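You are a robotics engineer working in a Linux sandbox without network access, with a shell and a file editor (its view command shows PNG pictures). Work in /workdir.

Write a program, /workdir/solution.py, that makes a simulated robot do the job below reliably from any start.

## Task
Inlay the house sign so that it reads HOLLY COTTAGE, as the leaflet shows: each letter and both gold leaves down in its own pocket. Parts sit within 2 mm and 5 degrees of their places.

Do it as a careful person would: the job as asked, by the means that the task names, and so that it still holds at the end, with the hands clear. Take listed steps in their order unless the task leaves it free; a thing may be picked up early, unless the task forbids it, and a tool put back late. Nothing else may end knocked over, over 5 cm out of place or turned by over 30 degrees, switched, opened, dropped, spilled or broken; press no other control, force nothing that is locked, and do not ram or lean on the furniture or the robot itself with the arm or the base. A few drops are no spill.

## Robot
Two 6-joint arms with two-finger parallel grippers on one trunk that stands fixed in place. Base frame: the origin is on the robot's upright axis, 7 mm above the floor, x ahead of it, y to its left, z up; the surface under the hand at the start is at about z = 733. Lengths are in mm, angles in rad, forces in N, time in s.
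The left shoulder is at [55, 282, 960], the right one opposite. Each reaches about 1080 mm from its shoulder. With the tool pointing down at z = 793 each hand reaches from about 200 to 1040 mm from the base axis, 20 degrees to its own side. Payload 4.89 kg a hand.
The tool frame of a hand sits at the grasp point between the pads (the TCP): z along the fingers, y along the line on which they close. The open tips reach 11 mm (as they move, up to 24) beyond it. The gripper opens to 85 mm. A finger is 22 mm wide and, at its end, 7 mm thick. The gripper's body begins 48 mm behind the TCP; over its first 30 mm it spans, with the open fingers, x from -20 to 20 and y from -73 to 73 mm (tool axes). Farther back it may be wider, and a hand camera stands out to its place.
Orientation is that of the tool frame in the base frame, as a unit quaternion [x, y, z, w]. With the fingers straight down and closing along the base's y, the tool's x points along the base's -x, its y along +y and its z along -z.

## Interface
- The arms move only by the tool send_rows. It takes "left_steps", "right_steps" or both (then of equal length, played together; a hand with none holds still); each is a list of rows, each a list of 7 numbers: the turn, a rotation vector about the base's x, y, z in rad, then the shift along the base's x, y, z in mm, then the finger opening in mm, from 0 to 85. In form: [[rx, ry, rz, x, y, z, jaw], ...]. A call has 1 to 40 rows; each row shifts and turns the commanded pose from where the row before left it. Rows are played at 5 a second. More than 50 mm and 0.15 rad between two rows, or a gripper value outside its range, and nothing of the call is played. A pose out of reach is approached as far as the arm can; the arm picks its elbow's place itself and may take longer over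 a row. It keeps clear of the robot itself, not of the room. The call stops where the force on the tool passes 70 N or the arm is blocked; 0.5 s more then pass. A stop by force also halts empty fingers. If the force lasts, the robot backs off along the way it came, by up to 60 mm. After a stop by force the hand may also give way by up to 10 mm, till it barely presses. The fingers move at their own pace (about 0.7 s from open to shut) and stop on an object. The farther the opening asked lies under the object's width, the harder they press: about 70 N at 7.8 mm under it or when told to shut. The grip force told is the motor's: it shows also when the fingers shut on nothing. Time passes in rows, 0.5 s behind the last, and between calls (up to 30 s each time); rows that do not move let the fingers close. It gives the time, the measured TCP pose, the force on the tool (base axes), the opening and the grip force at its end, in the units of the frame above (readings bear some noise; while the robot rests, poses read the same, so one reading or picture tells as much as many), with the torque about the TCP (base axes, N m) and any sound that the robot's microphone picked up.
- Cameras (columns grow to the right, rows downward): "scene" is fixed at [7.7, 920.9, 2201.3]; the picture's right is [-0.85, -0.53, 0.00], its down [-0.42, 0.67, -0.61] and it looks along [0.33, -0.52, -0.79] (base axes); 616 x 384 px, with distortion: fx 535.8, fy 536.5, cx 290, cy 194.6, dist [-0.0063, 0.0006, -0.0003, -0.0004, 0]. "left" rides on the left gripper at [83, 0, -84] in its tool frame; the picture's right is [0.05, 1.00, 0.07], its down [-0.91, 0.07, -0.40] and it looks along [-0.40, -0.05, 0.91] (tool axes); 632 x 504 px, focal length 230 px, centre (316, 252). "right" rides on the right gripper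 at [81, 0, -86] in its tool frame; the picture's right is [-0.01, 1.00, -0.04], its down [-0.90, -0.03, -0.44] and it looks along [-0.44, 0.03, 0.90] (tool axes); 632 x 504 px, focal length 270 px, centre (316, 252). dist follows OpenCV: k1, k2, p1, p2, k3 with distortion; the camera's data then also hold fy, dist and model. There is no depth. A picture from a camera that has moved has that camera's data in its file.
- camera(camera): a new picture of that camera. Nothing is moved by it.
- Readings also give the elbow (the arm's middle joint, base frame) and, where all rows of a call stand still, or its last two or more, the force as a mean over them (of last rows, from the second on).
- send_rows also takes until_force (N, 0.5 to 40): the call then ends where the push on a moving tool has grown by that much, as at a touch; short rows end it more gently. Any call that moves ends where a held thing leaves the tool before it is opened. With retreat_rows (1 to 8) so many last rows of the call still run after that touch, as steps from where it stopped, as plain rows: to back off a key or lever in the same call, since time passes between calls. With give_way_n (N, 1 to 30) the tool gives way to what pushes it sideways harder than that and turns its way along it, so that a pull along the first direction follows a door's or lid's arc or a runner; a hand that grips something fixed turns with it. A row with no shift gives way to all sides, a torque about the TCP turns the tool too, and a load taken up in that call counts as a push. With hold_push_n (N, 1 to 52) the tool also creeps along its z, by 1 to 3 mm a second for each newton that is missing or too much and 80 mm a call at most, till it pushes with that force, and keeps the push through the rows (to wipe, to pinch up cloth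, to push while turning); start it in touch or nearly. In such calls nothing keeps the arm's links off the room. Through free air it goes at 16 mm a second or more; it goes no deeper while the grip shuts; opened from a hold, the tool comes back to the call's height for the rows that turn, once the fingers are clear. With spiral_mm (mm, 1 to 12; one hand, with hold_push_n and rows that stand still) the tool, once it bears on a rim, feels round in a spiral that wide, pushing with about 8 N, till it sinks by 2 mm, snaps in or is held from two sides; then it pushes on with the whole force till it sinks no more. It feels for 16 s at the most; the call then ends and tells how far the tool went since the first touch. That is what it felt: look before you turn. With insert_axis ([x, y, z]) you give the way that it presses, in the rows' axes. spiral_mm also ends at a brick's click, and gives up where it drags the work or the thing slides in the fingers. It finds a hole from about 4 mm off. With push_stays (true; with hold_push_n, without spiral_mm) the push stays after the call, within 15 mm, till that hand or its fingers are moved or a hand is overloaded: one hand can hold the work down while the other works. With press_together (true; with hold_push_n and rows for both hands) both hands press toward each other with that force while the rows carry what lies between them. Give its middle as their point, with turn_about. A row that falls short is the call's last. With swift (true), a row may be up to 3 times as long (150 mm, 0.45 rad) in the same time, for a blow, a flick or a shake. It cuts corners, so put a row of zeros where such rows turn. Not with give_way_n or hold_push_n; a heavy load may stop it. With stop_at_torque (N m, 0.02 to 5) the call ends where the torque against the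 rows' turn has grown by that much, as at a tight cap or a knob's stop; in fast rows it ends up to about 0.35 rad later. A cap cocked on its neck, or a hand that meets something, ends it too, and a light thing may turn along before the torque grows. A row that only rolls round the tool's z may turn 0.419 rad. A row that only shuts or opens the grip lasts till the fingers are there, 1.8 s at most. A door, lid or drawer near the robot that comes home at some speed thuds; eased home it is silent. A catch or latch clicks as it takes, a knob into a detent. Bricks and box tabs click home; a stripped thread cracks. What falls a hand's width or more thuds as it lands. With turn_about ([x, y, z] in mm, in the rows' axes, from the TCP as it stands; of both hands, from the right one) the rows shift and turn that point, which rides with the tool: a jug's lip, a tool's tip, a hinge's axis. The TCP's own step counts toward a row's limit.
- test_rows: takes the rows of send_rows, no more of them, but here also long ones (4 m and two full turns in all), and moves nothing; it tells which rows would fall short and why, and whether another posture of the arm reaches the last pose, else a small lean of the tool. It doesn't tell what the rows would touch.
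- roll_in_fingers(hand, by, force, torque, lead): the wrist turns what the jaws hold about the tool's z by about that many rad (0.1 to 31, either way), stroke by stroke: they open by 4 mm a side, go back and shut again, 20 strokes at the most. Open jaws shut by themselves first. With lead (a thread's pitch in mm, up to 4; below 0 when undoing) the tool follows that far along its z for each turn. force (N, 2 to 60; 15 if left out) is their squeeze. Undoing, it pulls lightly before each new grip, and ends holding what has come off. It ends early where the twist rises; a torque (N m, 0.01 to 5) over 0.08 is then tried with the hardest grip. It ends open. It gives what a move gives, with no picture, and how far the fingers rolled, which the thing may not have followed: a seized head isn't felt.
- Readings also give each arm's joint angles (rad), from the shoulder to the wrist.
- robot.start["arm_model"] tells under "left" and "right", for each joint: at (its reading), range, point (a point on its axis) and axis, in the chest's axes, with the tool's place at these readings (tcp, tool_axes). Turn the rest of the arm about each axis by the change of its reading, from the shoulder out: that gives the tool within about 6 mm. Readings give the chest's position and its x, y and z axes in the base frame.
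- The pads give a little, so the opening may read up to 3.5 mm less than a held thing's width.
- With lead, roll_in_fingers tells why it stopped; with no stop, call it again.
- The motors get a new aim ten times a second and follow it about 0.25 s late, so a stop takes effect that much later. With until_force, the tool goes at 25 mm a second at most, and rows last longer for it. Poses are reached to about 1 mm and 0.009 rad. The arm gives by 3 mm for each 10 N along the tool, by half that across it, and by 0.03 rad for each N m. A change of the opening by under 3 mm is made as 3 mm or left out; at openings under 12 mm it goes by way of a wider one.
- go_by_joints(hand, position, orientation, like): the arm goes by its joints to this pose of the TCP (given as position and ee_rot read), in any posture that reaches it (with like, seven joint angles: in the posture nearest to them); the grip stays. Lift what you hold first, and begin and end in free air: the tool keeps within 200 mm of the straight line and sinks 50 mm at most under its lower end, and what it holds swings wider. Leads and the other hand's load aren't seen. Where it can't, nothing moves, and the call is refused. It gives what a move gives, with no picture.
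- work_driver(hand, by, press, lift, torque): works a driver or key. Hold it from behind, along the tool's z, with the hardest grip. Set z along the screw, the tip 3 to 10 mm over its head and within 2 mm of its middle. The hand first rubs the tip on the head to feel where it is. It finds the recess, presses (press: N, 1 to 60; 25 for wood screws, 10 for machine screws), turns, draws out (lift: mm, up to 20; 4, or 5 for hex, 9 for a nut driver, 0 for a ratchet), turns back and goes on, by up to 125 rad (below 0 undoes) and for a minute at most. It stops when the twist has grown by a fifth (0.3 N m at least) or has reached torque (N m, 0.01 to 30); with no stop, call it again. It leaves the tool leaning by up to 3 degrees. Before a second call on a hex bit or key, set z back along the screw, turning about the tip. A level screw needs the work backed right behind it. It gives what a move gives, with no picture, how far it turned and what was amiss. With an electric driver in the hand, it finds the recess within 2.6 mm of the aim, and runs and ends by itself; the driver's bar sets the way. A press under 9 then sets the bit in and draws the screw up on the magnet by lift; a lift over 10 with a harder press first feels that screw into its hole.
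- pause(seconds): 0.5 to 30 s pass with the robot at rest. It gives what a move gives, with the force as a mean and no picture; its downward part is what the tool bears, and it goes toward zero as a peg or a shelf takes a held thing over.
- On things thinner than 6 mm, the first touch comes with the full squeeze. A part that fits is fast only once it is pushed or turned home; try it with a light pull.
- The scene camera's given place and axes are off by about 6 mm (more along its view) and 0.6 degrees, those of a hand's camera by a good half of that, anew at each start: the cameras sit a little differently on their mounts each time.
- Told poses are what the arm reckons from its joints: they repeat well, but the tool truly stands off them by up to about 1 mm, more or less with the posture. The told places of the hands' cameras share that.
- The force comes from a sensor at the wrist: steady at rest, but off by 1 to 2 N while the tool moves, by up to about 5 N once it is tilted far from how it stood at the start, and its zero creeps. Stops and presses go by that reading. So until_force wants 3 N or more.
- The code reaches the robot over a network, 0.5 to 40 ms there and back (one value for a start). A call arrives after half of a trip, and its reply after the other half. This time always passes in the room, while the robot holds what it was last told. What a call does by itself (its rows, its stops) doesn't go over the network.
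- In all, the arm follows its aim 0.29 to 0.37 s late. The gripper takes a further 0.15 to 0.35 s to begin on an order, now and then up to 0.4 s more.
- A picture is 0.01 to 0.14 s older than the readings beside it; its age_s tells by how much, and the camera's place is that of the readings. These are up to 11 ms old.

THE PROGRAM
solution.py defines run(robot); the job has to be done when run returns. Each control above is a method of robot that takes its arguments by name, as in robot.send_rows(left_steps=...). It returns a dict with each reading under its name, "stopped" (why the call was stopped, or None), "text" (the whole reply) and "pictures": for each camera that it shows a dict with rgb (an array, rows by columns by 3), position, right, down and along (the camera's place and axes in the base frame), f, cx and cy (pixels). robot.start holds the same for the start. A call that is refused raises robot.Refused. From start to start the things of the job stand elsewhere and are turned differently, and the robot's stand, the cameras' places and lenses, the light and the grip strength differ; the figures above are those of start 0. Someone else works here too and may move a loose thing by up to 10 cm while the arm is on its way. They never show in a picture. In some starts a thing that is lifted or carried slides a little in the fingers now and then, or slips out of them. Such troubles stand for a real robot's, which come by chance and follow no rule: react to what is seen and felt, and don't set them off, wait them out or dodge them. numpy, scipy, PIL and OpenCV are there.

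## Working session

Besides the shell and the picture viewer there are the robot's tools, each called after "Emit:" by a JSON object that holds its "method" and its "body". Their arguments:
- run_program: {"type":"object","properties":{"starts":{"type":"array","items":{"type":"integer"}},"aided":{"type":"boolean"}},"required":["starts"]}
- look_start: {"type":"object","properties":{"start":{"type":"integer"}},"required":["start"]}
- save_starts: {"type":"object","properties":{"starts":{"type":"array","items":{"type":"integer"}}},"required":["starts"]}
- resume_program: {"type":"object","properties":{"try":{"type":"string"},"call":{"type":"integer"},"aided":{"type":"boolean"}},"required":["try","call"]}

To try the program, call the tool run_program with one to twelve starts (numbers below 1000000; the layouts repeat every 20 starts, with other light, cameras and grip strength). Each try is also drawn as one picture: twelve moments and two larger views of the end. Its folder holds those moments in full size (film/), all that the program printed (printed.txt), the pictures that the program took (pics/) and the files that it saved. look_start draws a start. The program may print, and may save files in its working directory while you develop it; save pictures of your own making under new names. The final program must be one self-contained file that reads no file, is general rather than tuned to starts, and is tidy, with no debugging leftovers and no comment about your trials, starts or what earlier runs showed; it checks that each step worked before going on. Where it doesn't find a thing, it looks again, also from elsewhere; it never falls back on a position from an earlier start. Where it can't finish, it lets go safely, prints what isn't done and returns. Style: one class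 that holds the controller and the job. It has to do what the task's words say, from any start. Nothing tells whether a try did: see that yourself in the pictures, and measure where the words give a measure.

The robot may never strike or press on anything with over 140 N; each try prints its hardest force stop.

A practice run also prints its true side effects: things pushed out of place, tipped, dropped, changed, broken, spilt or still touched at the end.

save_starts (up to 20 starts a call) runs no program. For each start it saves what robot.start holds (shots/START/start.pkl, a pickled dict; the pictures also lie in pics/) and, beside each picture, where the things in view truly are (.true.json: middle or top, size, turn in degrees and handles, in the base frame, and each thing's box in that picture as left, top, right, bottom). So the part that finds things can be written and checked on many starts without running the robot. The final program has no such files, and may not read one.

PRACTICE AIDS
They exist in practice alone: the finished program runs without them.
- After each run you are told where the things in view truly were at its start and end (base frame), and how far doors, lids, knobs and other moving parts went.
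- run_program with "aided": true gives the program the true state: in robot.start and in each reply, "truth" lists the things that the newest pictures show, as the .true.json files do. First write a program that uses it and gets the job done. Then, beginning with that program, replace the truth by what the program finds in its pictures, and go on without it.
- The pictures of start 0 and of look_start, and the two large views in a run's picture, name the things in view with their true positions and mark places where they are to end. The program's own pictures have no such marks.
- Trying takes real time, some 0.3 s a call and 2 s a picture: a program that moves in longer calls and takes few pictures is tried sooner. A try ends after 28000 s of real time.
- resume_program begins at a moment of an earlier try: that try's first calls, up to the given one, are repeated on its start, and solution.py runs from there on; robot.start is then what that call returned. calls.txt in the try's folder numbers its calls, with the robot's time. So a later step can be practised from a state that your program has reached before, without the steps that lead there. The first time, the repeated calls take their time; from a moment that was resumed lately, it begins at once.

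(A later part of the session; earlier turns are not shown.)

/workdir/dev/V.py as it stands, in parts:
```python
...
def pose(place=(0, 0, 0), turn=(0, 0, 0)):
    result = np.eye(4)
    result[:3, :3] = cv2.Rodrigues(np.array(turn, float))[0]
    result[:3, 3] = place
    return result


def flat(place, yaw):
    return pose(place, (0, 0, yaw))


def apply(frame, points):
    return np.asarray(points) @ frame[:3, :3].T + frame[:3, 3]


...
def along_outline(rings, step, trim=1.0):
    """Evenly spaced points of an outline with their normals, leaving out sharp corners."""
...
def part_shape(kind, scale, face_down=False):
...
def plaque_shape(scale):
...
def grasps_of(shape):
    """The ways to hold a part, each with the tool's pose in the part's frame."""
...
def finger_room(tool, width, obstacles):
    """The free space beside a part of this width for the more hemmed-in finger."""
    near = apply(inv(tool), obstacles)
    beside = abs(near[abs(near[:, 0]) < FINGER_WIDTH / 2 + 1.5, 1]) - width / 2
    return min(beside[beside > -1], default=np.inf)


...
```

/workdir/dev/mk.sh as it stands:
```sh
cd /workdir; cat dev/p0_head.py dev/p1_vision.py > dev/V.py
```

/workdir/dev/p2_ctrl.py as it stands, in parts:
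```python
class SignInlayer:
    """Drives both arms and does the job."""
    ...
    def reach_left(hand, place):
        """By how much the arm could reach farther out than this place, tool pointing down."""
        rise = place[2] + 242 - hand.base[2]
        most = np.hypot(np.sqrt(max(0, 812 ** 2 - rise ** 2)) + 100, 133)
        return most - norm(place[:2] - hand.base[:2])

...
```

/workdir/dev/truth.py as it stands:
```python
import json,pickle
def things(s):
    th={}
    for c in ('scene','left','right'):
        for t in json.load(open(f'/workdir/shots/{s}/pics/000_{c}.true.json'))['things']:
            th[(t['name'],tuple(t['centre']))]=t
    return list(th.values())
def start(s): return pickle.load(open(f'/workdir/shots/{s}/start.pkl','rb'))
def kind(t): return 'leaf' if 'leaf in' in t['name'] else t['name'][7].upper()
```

View /workdir/start0/pics/000_scene.png

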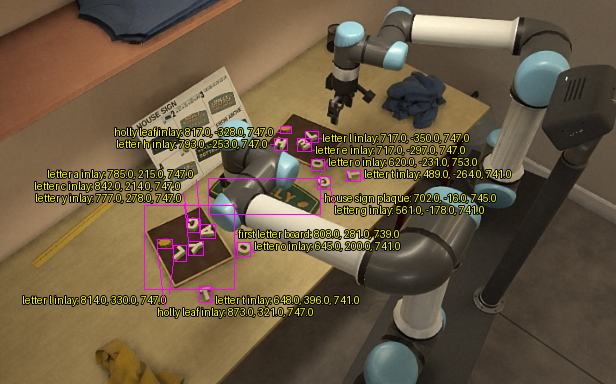

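```bash
cd /workdir && ls runs runs/003_start0 runs/006_start2 | head -60; ls runs/003_start0/pics | head -80; cat runs/006_start2/printed.txt | head -150; cat dev/explore_base.py | head -80
```

```text
runs:
002_start0
003_start0
005_start0
006_start2

runs/003_start0:
calls.txt
film
film.png
log.pkl
pics
printed.txt
solution.py

runs/006_start2:
calls.txt
film
film.png
log.pkl
pics
printed.txt
solution.py
000_left.json
000_left.png
000_right.json
000_right.png
000_scene.json
000_scene.png
045_right.json
045_right.png
048_right.json
048_right.png
051_right.json
051_right.png
053_right.json
053_right.png
055_right.json
055_right.png
057_right.json
057_right.png
059_right.json
059_right.png
062_right.json
062_right.png
064_right.json
064_right.png
066_right.json
066_right.png
068_right.json
068_right.png
071_right.json
071_right.png
073_right.json
073_right.png
075_right.json
075_right.png
078_right.json
078_right.png
080_right.json
080_right.png
082_right.json
082_right.png
084_right.json
084_right.png
086_right.json
086_right.png
089_right.json
089_right.png
091_right.json
091_right.png
093_right.json
093_right.png
096_right.json
096_right.png
098_right.json
098_right.png
101_right.json
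101_right.png
105_right.json
105_right.png
109_right.json
109_right.png
111_right.json
111_right.png
113_right.json
113_right.png
116_right.json
116_right.png
118_right.json
118_right.png
120_right.json
120_right.png
123_right.json
123_right.png
125_right.json
125_right.png
127_right.json
127_right.png
130_right.json
130_right.png
132_right.json
132_right.png
calib view 0.95
calib view 0.94
calib view 0.93
calib view 0.92
calib view 0.96
touch 755.9152700630476 752.7137810487856 [ 0.  -0.5  0.7]
calib left [  3.2188   0.5701  -5.3988   0.0015   0.0033   0.0001 634.8056  44.8427 755.9149  -0.3122   1.0272] 0.9953119137668839 res [0.42 0.52 0.5  0.43 0.28 0.17]
calib view 0.98
calib view 0.94
calib view 0.98
calib view 0.95
calib view 0.97
touch 754.5152700630476 747.846662049522 [ 0.1 -0.6  0.8]
calib right [ -3.0165   3.2307  -5.3545  -0.0002  -0.0058   0.0019 634.5704  44.3934 754.5145  -0.312    1.0014] 0.9967007644860711 res [0.26 0.66 0.3  0.83 0.32 0.19]
== H left seen [ 0.65 -0.41 -2.16 -0.1  -0.33 -0.16] 0.96
 grip True 42.8 42.4 53.4
 held [-0.18 -0.08  0.13 -0.33 -0.4  -0.1 ] 0.83 dz0 0.41 plaque [ 0.1   0.49  0.91 -0.03  0.01 -0.02] 0.91
 held [-0.06  0.02  0.09 -0.17 -0.06 -0.02] 0.87 dz0 0.51 plaque [ 0.21  0.16  0.73 -0.03  0.01 -0.03] 0.9
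 err [ 0.63  0.15  3.99  0.11 -0.02 -0.27]
 err [ 0.44  0.09  2.09  0.11 -0.02 -0.27]
 down [ 0.66  0.03 -5.91 -0.   -0.04 -0.27] [0.  0.1 0.6] [0.01, -0.03, 0.02]
 push [ 0.98  0.03 -5.91 -0.   -0.04 -0.27] [-0.4 -0.2  1.4]
 slid [-0.05  0.02  0.06  0.12  0.03  0.12]
 final [-0.22  0.21 -5.59 -0.01 -0.03  0.2 ] 0.96
== O left seen [-0.13  0.22  0.01 -0.1   0.28 -0.07] 0.97
 grip True 44.3 44.1 53.0
 held [ 0.7   0.09 -0.09  0.17 -0.02 -0.11] 0.84 dz0 -0.05 plaque [-0.09  0.33  0.95 -0.04  0.   -0.03] 0.93
 held [-0.01  0.02  0.06  0.05  0.03 -0.08] 0.87 dz0 0.01 plaque [ 0.14  0.29  0.93 -0.06  0.   -0.03] 0.9
 err [-1.73  0.35  3.79  0.06 -0.11 -0.12]
 err [ 0.44 -0.52  1.59  0.06 -0.11 -0.12]
 down [ 0.26 -0.26 -0.51  0.06 -0.11 -0.12] [0.  0.7 0.3] [-0.05, 0.04, 0.01]
 spiral [ 0.01 -0.58 -4.92 -0.07 -0.01 -0.7 ] [2.8 0.  8.1] 17.7 None ['the left tool went since the first touch: [-0.2, -0.2, -0.1]']
 slid [-0.03 -0.    0.06 -0.08 -0.5   0.13]
 final [-0.53 -0.31 -4.71 -0.03  0.28 -0.86] 0.96
== L left seen [ 0.01  0.04 -0.18  0.62 -0.02  0.85] 0.98
 grip True 42.8 42.4 52.7
 held [ 0.9  -0.16 -1.93  0.31 -0.17  0.54] 0.73 dz0 -1.33 plaque [ 0.5   0.25  1.11 -0.04 -0.02  0.04] 0.92
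 held [ 0.93 -0.01 -1.27 -0.4  -1.98 -0.99] 0.78 dz0 -2.59 plaque [ 0.53  0.32  0.87 -0.04 -0.02  0.03] 0.9
 err [ 1.44 -0.63  3.82  0.01  0.04 -0.8 ]
 err [ 0.66  0.24  1.82  0.01  0.04 -0.33]
 down [ 0.85  0.3  -2.38  0.01  0.04 -0.33] [0.  0.1 0.8] [-0.02, -0.04, 0.01]
 push [ 0.94  0.33 -2.38  0.01  0.04 -0.33] [-0.1  0.7  1.2]
 slid [ 0.65  0.06 -0.81 -0.47 -0.3  -0.01]
 final [ 1.25  0.32 -2.77  0.22 10.81 -0.22] 0.97
== L right seen [-0.21 -0.78 -0.88  1.17 -0.4   0.91] 0.99
 grip True 42.8 42.4 52.7
 held [ 2.73 -0.28 -2.16 -0.7  -0.63 -0.35] 0.71 dz0 -2.12 plaque [ 0.35 -0.47 -0.12 -0.04  0.01  0.05] 0.92
 held [ 0.57  0.05 -1.02  0.05 -1.24 -0.18] 0.87 dz0 -3.13 plaque [ 0.31 -0.41 -0.13 -0.04  0.02  0.05] 0.95
 err [ 0.    0.64  2.98  0.07 -0.12 -0.52]
 err [-0.54 -0.17  0.97  0.06 -0.12  0.06]
 down [-0.01 -0.53 -2.88  0.01  0.22 -0.05] [-0.1  0.6  0.3] [-0.04, -0.05, 0.02]
 push [-0.02 -0.49 -2.88  0.12  0.24 -0.05] [0.  0.5 0.8]
 slid [ 0.25  0.01 -0.28 -0.05 -0.41 -0.13]
 final [ 0.5   0.34 -5.19  0.75 -0.56  0.27] 0.97
== Y left seen [-0.01 -0.07 -1.01  0.17 -0.11  0.18] 0.98
 grip True 42.8 42.4 52.6
 held [ 0.4  -0.05  0.31 -0.19 -0.41  0.24] 0.8 dz0 0.54 plaque [ 0.43  0.3   1.1  -0.03 -0.01  0.04] 0.88
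 held [-0.03 -0.03 -0.05  0.12 -0.07 -0.19] 0.82 dz0 0.49 plaque [ 0.6   0.35  1.19 -0.03 -0.02  0.05] 0.88
 err [-0.47 -1.11  4.25 -0.   -0.07 -0.31]
 err [-0.55  0.44  1.05 -0.   -0.07 -0.31]
 down [ 0.11  0.34 -1.45 -0.   -0.07 -0.31] [ 0.2 -0.4 -0.4] [0.0, -0.03, 0.0]
 spiral [ 0.13  0.16 -6.05  0.15 -0.28  0.63] [3.8 1.7 7.6] 17.5 None ['the left tool went since the first touch: [-0.1, 0.0, -0.1]']
 slid [ 1.13  0.23 -1.23  0.2  -1.52 -0.17]
 final [ 0.34 -0.37 -5.76  0.01 -0.25  0.53] 0.99
== C right seen [ 0.16 -0.07 -1.05 -0.58  0.15 -1.06] 0.97
 grip True 44.4 44.1 52.6
 held [ 0.27 -0.32 -0.81  0.15 -0.76  0.48] 0.82 dz0 -0.2 plaque [0.09 0.21 0.17 0.01 0.01 0.17] 0.89
 held [ 0.51  0.05 -0.66 -0.18 -0.35 -0.16] 0.82 dz0 -0.86 plaque [-0.11  0.25  0.31  0.01  0.02  0.17] 0.87
 err [ 0.78  0.14  3.82  0.02 -0.04  0.3 ]
 err [ 0.59  0.08  1.82  0.02 -0.04 -0.17]
 down [ 0.46 -0.18 -1.88  0.02 -0.04 -0.17] [-0.4  0.3 -0.6] [-0.06, 0.04, 0.01]
 spiral [ 0.59 -0.04 -6.07  0.05 -0.27  0.07] [ 7.1 -0.9  7. ] 17.5 None ['the right tool went since the first touch: [-0.2, 0.1, -0.1]']
 slid [ 0.   -0.02  0.22  0.    0.39  0.12]
 final [-0.83 -0.24 -4.94 -0.28  0.31 -0.03] 0.97
== O right seen [ 0.22  0.14 -1.14  0.18 -0.02  0.11] 0.98
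 grip True 44.3 44.1 52.8
 held [ 0.3  -0.14 -0.22 -0.31 -0.6   0.1 ] 0.87 dz0 -0.43 plaque [0.36 0.48 0.16 0.01 0.02 0.12] 0.92
 held [ 0.01 -0.01  0.    0.2  -0.19  0.1 ] 0.85 dz0 -0.42 plaque [0.45 0.77 0.25 0.01 0.02 0.13] 0.91
 err [-0.53  0.2   3.54 -0.01 -0.04  0.12]
 err [-0.63  0.17  1.14 -0.01 -0.04  0.12]
 down [ 0.1  -0.12 -1.66 -0.01 -0.04  0.12] [ 0.3 -0.9 -0.7] [0.05, 0.0, 0.01]
 spiral [ 0.26 -0.23 -5.96  0.55  0.04  0.23] [0.9 6.1 7. ] 17.5 None ['the right tool went since the first touch: [0.0, -0.3, 0.0]']
 slid [-0.16 -0.04  0.31  0.09  0.25  0.25]
 final [-0.26 -0.56 -4.73  0.3   0.34  0.96] 0.98
== T right seen [-0.18  0.87 -0.93 -0.2  -0.7   0.19] 0.98
 grip True 42.8 42.4 52.2
 held [ 0.43 -0.41 -0.46 -1.4  -0.47 -1.16] 0.66 dz0 -1.0 plaque [ 0.24  1.    0.09  0.02  0.01 -0.09] 0.96
 held [-0.57 -0.06  0.27 -0.75 -0.71 -0.84] 0.74 dz0 -0.74 plaque [ 0.12  1.06  0.3   0.02  0.01 -0.03] 0.94
 err [-0.54 -0.68  3.51  0.06 -0.14 -0.53]
 err [ 0.01 -0.09  1.51  0.06 -0.14  0.04]
 down [ 0.36  0.13 -1.49  0.06 -0.14  0.04] [-0.1 -0.4  0.9] [0.06, -0.04, 0.02]
 spiral [ 0.51 -0.72 -6.29  0.1   0.33 -1.23] [5.9 2.8 6.5] 17.3 None ['the right tool went since the first touch: [0.1, -0.7, -5.0]']
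 slid [ 1.75  0.62 -2.36  0.42 -2.53  0.75]
 final [-0.37 -0.39 -4.92 -0.23 -0.53  0.68] 0.98
== T right seen [ 0.38 -0.59 -1.65 -1.11  0.49  0.34] 0.9
 grip True 42.8 42.8 52.0
 held [ 0.38 -0.44 -0.21 -0.73 -0.44 -0.02] 0.79 dz0 0.86 plaque [ 0.48  1.54 -0.01  0.02  0.03 -0.09] 0.96
 held [ 0.    0.04  0.01 -0.53 -0.04  0.59] 0.74 dz0 0.87 plaque [ 0.31  1.36 -0.09  0.02  0.03 -0.07] 0.98
 err [ 0.56  0.16  4.5  -0.15  0.07  0.45]
 err [-0.03  0.36  1.1   0.24 -0.22  0.45]
 down [ 0.13  0.52  1.1   0.24 -0.22  0.45] [ 0.1 -0.1  0. ] [0.05, 0.01, 0.01]
 spiral [ 0.7  -0.99 -4.1   0.06  0.22  0.57] [-0.5 -0.2 -0.1] 4.4 stopped in row 10 (right hand): it sank and bears again, or is held from two sides; the commanded pose is now the measured one ['the right tool went since the first touch: [0.2, -1.8, -5.4]', 'stopped in row 10 (right hand): it sank and bears again, or is held from two sides; the commanded pose is now the measured one']
 slid [ 1.03 -0.26  1.41 -0.34 -0.42  0.55]
 final [ 0.53 -0.42 -4.83 -0.1   0.98 -0.08] 0.98
== A left seen [ 0.03  0.15  0.06  0.92 -0.26  0.04] 0.98
 grip True 42.8 42.4 53.1
 held [ 0.69  0.02 -0.8  -0.01 -0.72  0.12] 0.85 dz0 -0.63 plaque [ 0.62  1.88  1.16  0.02 -0.02 -0.04] 0.99
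 held [ 0.46 -0.18 -0.56 -0.   -0.68 -0.  ] 0.9 dz0 -1.19 plaque [ 0.71  1.95  1.23  0.01 -0.01 -0.05] 0.98
 err [-0.36  0.02  3.51 -0.01 -0.01 -0.26]
 err [ 0.33 -0.81  1.51 -0.01 -0.01 -0.26]
 down [ 0.7  -0.38 -6.3   0.31  0.16 -0.14] [-0.2  0.1  0.7] [-0.08, -0.17, 0.03]
 push [ 1.2  -0.64 -6.3   0.31  0.16 -0.14] [-0.1  0.   0.7]
 slid [ 0.12 -0.04 -0.15  0.28 -0.13  0.12]
 final [-0.13  0.28 -5.41 -0.09 -0.2  -0.31] 0.98
== G right seen [ 0.4  -0.92 -1.9  -0.12  0.37 -0.48] 0.97
 grip True 44.3 44.1 52.1
 held [ 0.39 -0.15  1.06 -0.08 -0.89  0.3 ] 0.86 dz0 0.01 plaque [-0.22  1.14  0.08  0.01  0.01 -0.09] 0.97
 held [-0.09 -0.01  0.16  0.34  0.03  0.16] 0.88 dz0 0.17 plaque [-0.25  0.95  0.24  0.    0.   -0.05] 1.0
 err [-2.1  -0.49  2.7   0.1  -0.1  -0.03]
 err [ 0.1   0.12  1.6   0.08  0.02 -0.03]
 down [ 0.5   0.18 -6.    0.19  0.03 -0.03] [-1.1 -1.5  3.7] [0.17, -0.04, 0.03]
 push [ 0.69  0.24 -6.    0.19  0.03 -0.03] [ 0.  -1.1  0.6]
 slid [-0.01 -0.    0.07  0.09  0.23 -0.01]
 final [ 0.02  0.32 -5.38  0.41  0.01  0.25] 0.97
== E left seen [ 0.02  0.1  -0.58  0.06  0.07  0.11] 0.97
 grip True 42.8 42.4 52.8
 held [ 1.48 -0.11 -1.35 -0.34 -1.31 -0.62] 0.73 dz0 -1.65 plaque [ 0.81  1.98  1.29  0.01 -0.02 -0.08] 0.96
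 held [ 1.12  0.05 -1.34  0.32 -0.81  0.28] 0.79 dz0 -2.96 plaque [ 0.97  1.76  1.31  0.02 -0.02 -0.07] 0.98
 err [ 0.16  0.93  3.08 -0.09 -0.05  0.12]
 err [-0.6   0.36  0.98 -0.09 -0.05  0.12]
 down [-0.83  0.08 -3.42 -0.09 -0.05  0.12] [-0.2 -0.1  0.6] [-0.01, -0.07, 0.02]
 push [-0.7   0.01 -3.52 -0.09 -0.05  0.12] [-0.1 -0.5  1.2]
 slid [ 0.21 -0.01 -0.23 -0.04 -0.08 -0.01]
 final [-0.18  0.11 -2.77  0.49 10.58  0.99] 0.98
== leaf left seen [-0.92  0.17 -0.1   0.01  0.26  0.11] 0.98
 grip True 27.2 26.9 53.0
 held [ 0.02 -0.01 -0.77  0.14  0.2  -0.19] 0.8 dz0 -0.72 plaque [ 0.78  1.56  0.76 -0.02  0.03 -0.07] 0.98
 held [-0.14 -0.04 -0.17 -0.25  0.08 -0.14] 0.79 dz0 -0.89 plaque [ 0.78  1.41  0.67 -0.01  0.03 -0.08] 1.0
 err [ 0.14 -0.54  3.75 -0.11  0.06 -0.4 ]
 err [-1.07  0.23  1.75 -0.02  0.13  0.11]
 down [-0.71  0.24 -5.85 -0.02  0.13  0.11] [-0.1 -0.1  0.2] [0.0, -0.08, 0.02]
 push [-0.71  0.24 -5.85 -0.02  0.13  0.11] [0.1 0.1 0.9]
 slid [ 0.1   0.02 -0.09 -0.23  0.62  0.21]
 final [ 0.12  0.39 -5.05 -0.1  -0.12  0.37] 0.96
== leaf right seen [-0.93 -0.29 -0.58  0.17  0.25  0.05] 0.98
 grip True 27.2 26.9 52.3
 held [ 1.89 -0.02 -0.16 -0.46 -0.09 -0.47] 0.81 dz0 -0.53 plaque [ 0.42  1.08  0.18  0.01  0.01 -0.1 ] 0.98
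 held [ 0.12  0.06 -0.05  0.23 -0.4   0.14] 0.89 dz0 -0.58 plaque [ 0.5   1.22 -0.02  0.    0.01 -0.05] 1.0
 err [-0.3   0.53  3.44  0.04  0.04  0.21]
 err [-0.39  0.56  1.04  0.04  0.04  0.21]
import numpy as np, pickle, time
from scipy.spatial.transform import Rotation as Rot
DOWN=Rot.from_quat([0,1,0,0])
def ori(yaw,pitch=0.0):
    return Rot.from_rotvec([0,0,yaw])*Rot.from_rotvec([0,pitch,0])*DOWN
class X:
    def __init__(s,robot):
        s.r=robot; s.last=robot.start; s.log=[]; s.yaw={'left':0.,'right':0.}; s.pitch={'left':0.,'right':0.}; s.jaw={'left':85,'right':85}
    def move(s,h,p,yaw=None,pitch=None,jaw=None,step=45,**kw):
        p0=np.array(s.last[h+'_position']); R0=Rot.from_quat(s.last[h+'_ee_rot'])
        y0,q0=s.yaw[h],s.pitch[h]
        yaw=y0 if yaw is None else yaw; pitch=q0 if pitch is None else pitch
        jaw=s.jaw[h] if jaw is None else jaw
        p=np.array(p,float)
        n=int(max(1,np.ceil(np.linalg.norm(p-p0)/step),np.ceil(np.hypot(yaw-y0,pitch-q0)/0.13)))
        rows=[];Rp=R0
        for i in range(1,n+1):
            R=ori(y0+(yaw-y0)*i/n,q0+(pitch-q0)*i/n)
            rows.append([*map(float,(R*Rp.inv()).as_rotvec()),*map(float,(p-p0)/n),float(jaw)]);Rp=R
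        for k in range(0,n,40):
            s.last=s.r.send_rows(**{h+'_steps':rows[k:k+40]},**kw)
        s.yaw[h]=yaw;s.pitch[h]=pitch;s.jaw[h]=jaw
        print('move',h,p,round(yaw,2),'err',np.round(np.array(s.last[h+'_position'])-p,2),np.round((Rot.from_quat(s.last[h+'_ee_rot'])*ori(yaw,pitch).inv()).as_rotvec(),4),s.last['stopped'],s.last['time_s'],s.last[h+'_joint angles'])
        return s.last
    def shot(s,h,tag):
        t=time.time()
        r=s.r.camera(camera=h)
        s.log.append((tag,h,r)); 
        if h+'_position' in r: s.last=r; print('  shot',tag,r[h+'_position'],r['time_s'],round(time.time()-t,2))
        return r
    def save(s):
        pickle.dump((s.r.start,s.log),open('log.pkl','wb'))
```

```bash
cd /workdir && cat dev/t_leaflet.py; sh dev/mk.sh; cat > dev/t_reach.py <<'EOF'
import sys; sys.path.insert(0,'/workdir/dev')
exec(open('/workdir/dev/V.py').read()+open('/workdir/dev/p2_ctrl.py').read())
from truth import *
for s in range(20):
    st=start(s); J=SignInlayer(SimpleNamespace(start=st)); T=things(s)
    pl=[t for t in T if 'plaque' in t['name']][0]
    sc=max(pl['size'][:2])/360; P=flat([*pl['centre'][:2],pl['foot_top_z'][1]],np.radians(pl['yaw'])); pq=plaque_shape(sc)
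    pr=[[J.reach_left(h,(P@p.pose)[:3,3]+(0,0,60)) for h in J.hands] for p in pq.pockets]
    parts=[t for t in T if 'inlay' in t['name']]
    qr=[[J.reach_left(h,np.array([*t['centre'][:2],P[2,3]+60])) for h in J.hands] for t in parts]
    ps=[SimpleNamespace(shape=part_shape(kind(t),sc),pose=flat([*t['centre'][:2],t['foot_top_z'][1]],np.radians(t['yaw']))) for t in parts]
    rim=apply(P,along_outline([pq.rim],2,0)[0])
    out=[]
    for p in ps:
        obs=np.vstack([rim]+[apply(q.pose,q.shape.rim) for q in ps if q is not p])
        g=[(g.cost,round(finger_room(p.pose@g.tool,g.width,obs),1),g.name) for g in grasps_of(p.shape)[::2]]
        if g[0][1]<12: out.append((p.shape.kind,g[0][1],[x for x in g if x[1]>=11][:1]))
    rel=np.array([t['centre'][:2] for t in parts])-P[:2,3]
    print(s,'s',round(sc,3),'thick',round((pl['foot_top_z'][1]-pl['foot_top_z'][0])/sc,1),'P',P[:2,3],pl['yaw'],'pocket reach',round(np.max(pr,1).min()),'one-arm',int((np.min(pr,1)<10).sum()),'part reach',round(np.max(qr,1).min()),'n',len(parts),'rel',rel.min(0),rel.max(0),out)
EOF
python3 dev/t_reach.py
```

```text
import sys,time;sys.path.insert(0,'dev')
from V import *
from truth import *
tiles=[]
for s in (1,2,4,9,10,13,14,16,18,21,24,27,29,30,34):
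    st=start(s);th=things(s);t=th[0];z=t['foot_top_z'][0]
    c='right' if s%2 else 'left';p=st['pictures'][c]
    v=make_view(p);y=t['centre'][1]
    G=in_space(grid((250,y-500),(1200,y+500),3),z).transpose(1,0,2)[::-1,::-1]
    rim=apply(flat(t['centre'],np.radians(t['yaw'])),in_space(plaque_shape(t['size'][0]/360).rim))[:,:2]
    bare,paper=table_map(v,G,table_colour(v,rim,z))
    o=sample(v.rgb,project(v,G));o[bare]=o[bare]*.6+(0,0,90);o[paper]=o[paper]*.5+(120,0,0)
    cv2.putText(o,str(s),(5,15),0,.5,(255,255,255));tiles.append(cv2.resize(o,None,fx=.8,fy=.8))
cv2.imwrite('out/a.png',np.vstack([np.hstack(tiles[i:i+5]) for i in (0,5,10)]).astype(np.uint8)[...,::-1])
0 s 1.0 thick 24.0 P [702. -16.] -179.0 pocket reach 54 one-arm 0 part reach 97 n 14 rel [-213. -334.] [171. 412.] []
1 s 0.892 thick 23.6 P [701. -45.] -1.0 pocket reach 59 one-arm 1 part reach 106 n 14 rel [-231. -333.] [130. 345.] []
2 s 1.0 thick 23.0 P [634.  45.] -18.0 pocket reach 108 one-arm 0 part reach 147 n 14 rel [-122. -471.] [186. 342.] [('T', np.float64(11.5), [(0, np.float64(11.5), (0, 0))])]
3 s 0.889 thick 23.6 P [785. -30.] -89.0 pocket reach 57 one-arm 2 part reach 39 n 14 rel [-264. -332.] [149. 419.] []
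4 s 0.869 thick 24.2 P [693.  13.] -103.0 pocket reach 139 one-arm 0 part reach 169 n 14 rel [-272. -389.] [ 96. 407.] []
5 s 0.903 thick 23.3 P [727. 235.] -74.0 pocket reach 132 one-arm 10 part reach 70 n 14 rel [-274. -422.] [ 76. 350.] []
6 s 0.883 thick 23.8 P [ 722. -177.] -178.0 pocket reach 91 one-arm 6 part reach -6 n 14 rel [-220. -329.] [205. 382.] []
7 s 0.864 thick 24.3 P [711. -19.] -98.0 pocket reach 119 one-arm 0 part reach 89 n 14 rel [-227. -387.] [144. 364.] []
8 s 0.919 thick 23.9 P [ 752. -108.] -177.0 pocket reach 33 one-arm 4 part reach -10 n 14 rel [-235. -327.] [232. 516.] []
9 s 0.981 thick 23.5 P [ 632. -109.] 95.0 pocket reach 187 one-arm 0 part reach 160 n 14 rel [-159. -385.] [147. 426.] []
10 s 0.944 thick 23.3 P [609. -82.] 5.0 pocket reach 145 one-arm 0 part reach 158 n 14 rel [-157. -384.] [148. 366.] []
11 s 0.964 thick 23.9 P [534. -49.] 169.0 pocket reach 197 one-arm 0 part reach 240 n 14 rel [-137. -370.] [185. 380.] [('T', np.float64(10.9), [(2, np.float64(347.9), (90, 13))])]
12 s 0.928 thick 23.7 P [695.  15.] 11.0 pocket reach 50 one-arm 0 part reach 123 n 14 rel [-232. -339.] [143. 479.] []
13 s 0.975 thick 23.6 P [802.  69.] 86.0 pocket reach 35 one-arm 7 part reach 50 n 14 rel [-205. -400.] [123. 387.] []
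14 s 0.967 thick 23.8 P [ 743. -214.] -107.0 pocket reach 102 one-arm 10 part reach 32 n 14 rel [-300. -369.] [ 98. 440.] []
15 s 0.881 thick 22.7 P [ 654. -203.] -19.0 pocket reach 174 one-arm 5 part reach 44 n 14 rel [-246. -417.] [190. 342.] []
16 s 0.967 thick 22.8 P [700.  58.] -149.0 pocket reach 87 one-arm 2 part reach 47 n 14 rel [-191. -419.] [213. 364.] []
17 s 0.958 thick 23.0 P [773. -28.] -75.0 pocket reach 75 one-arm 3 part reach 103 n 14 rel [-284. -352.] [ 89. 380.] []
18 s 0.95 thick 23.2 P [692. -21.] -152.0 pocket reach 57 one-arm 0 part reach 99 n 14 rel [-192. -386.] [175. 390.] []
19 s 1.011 thick 22.7 P [733. 126.] 179.0 pocket reach 44 one-arm 5 part reach 19 n 14 rel [-202. -363.] [169. 412.] []
```

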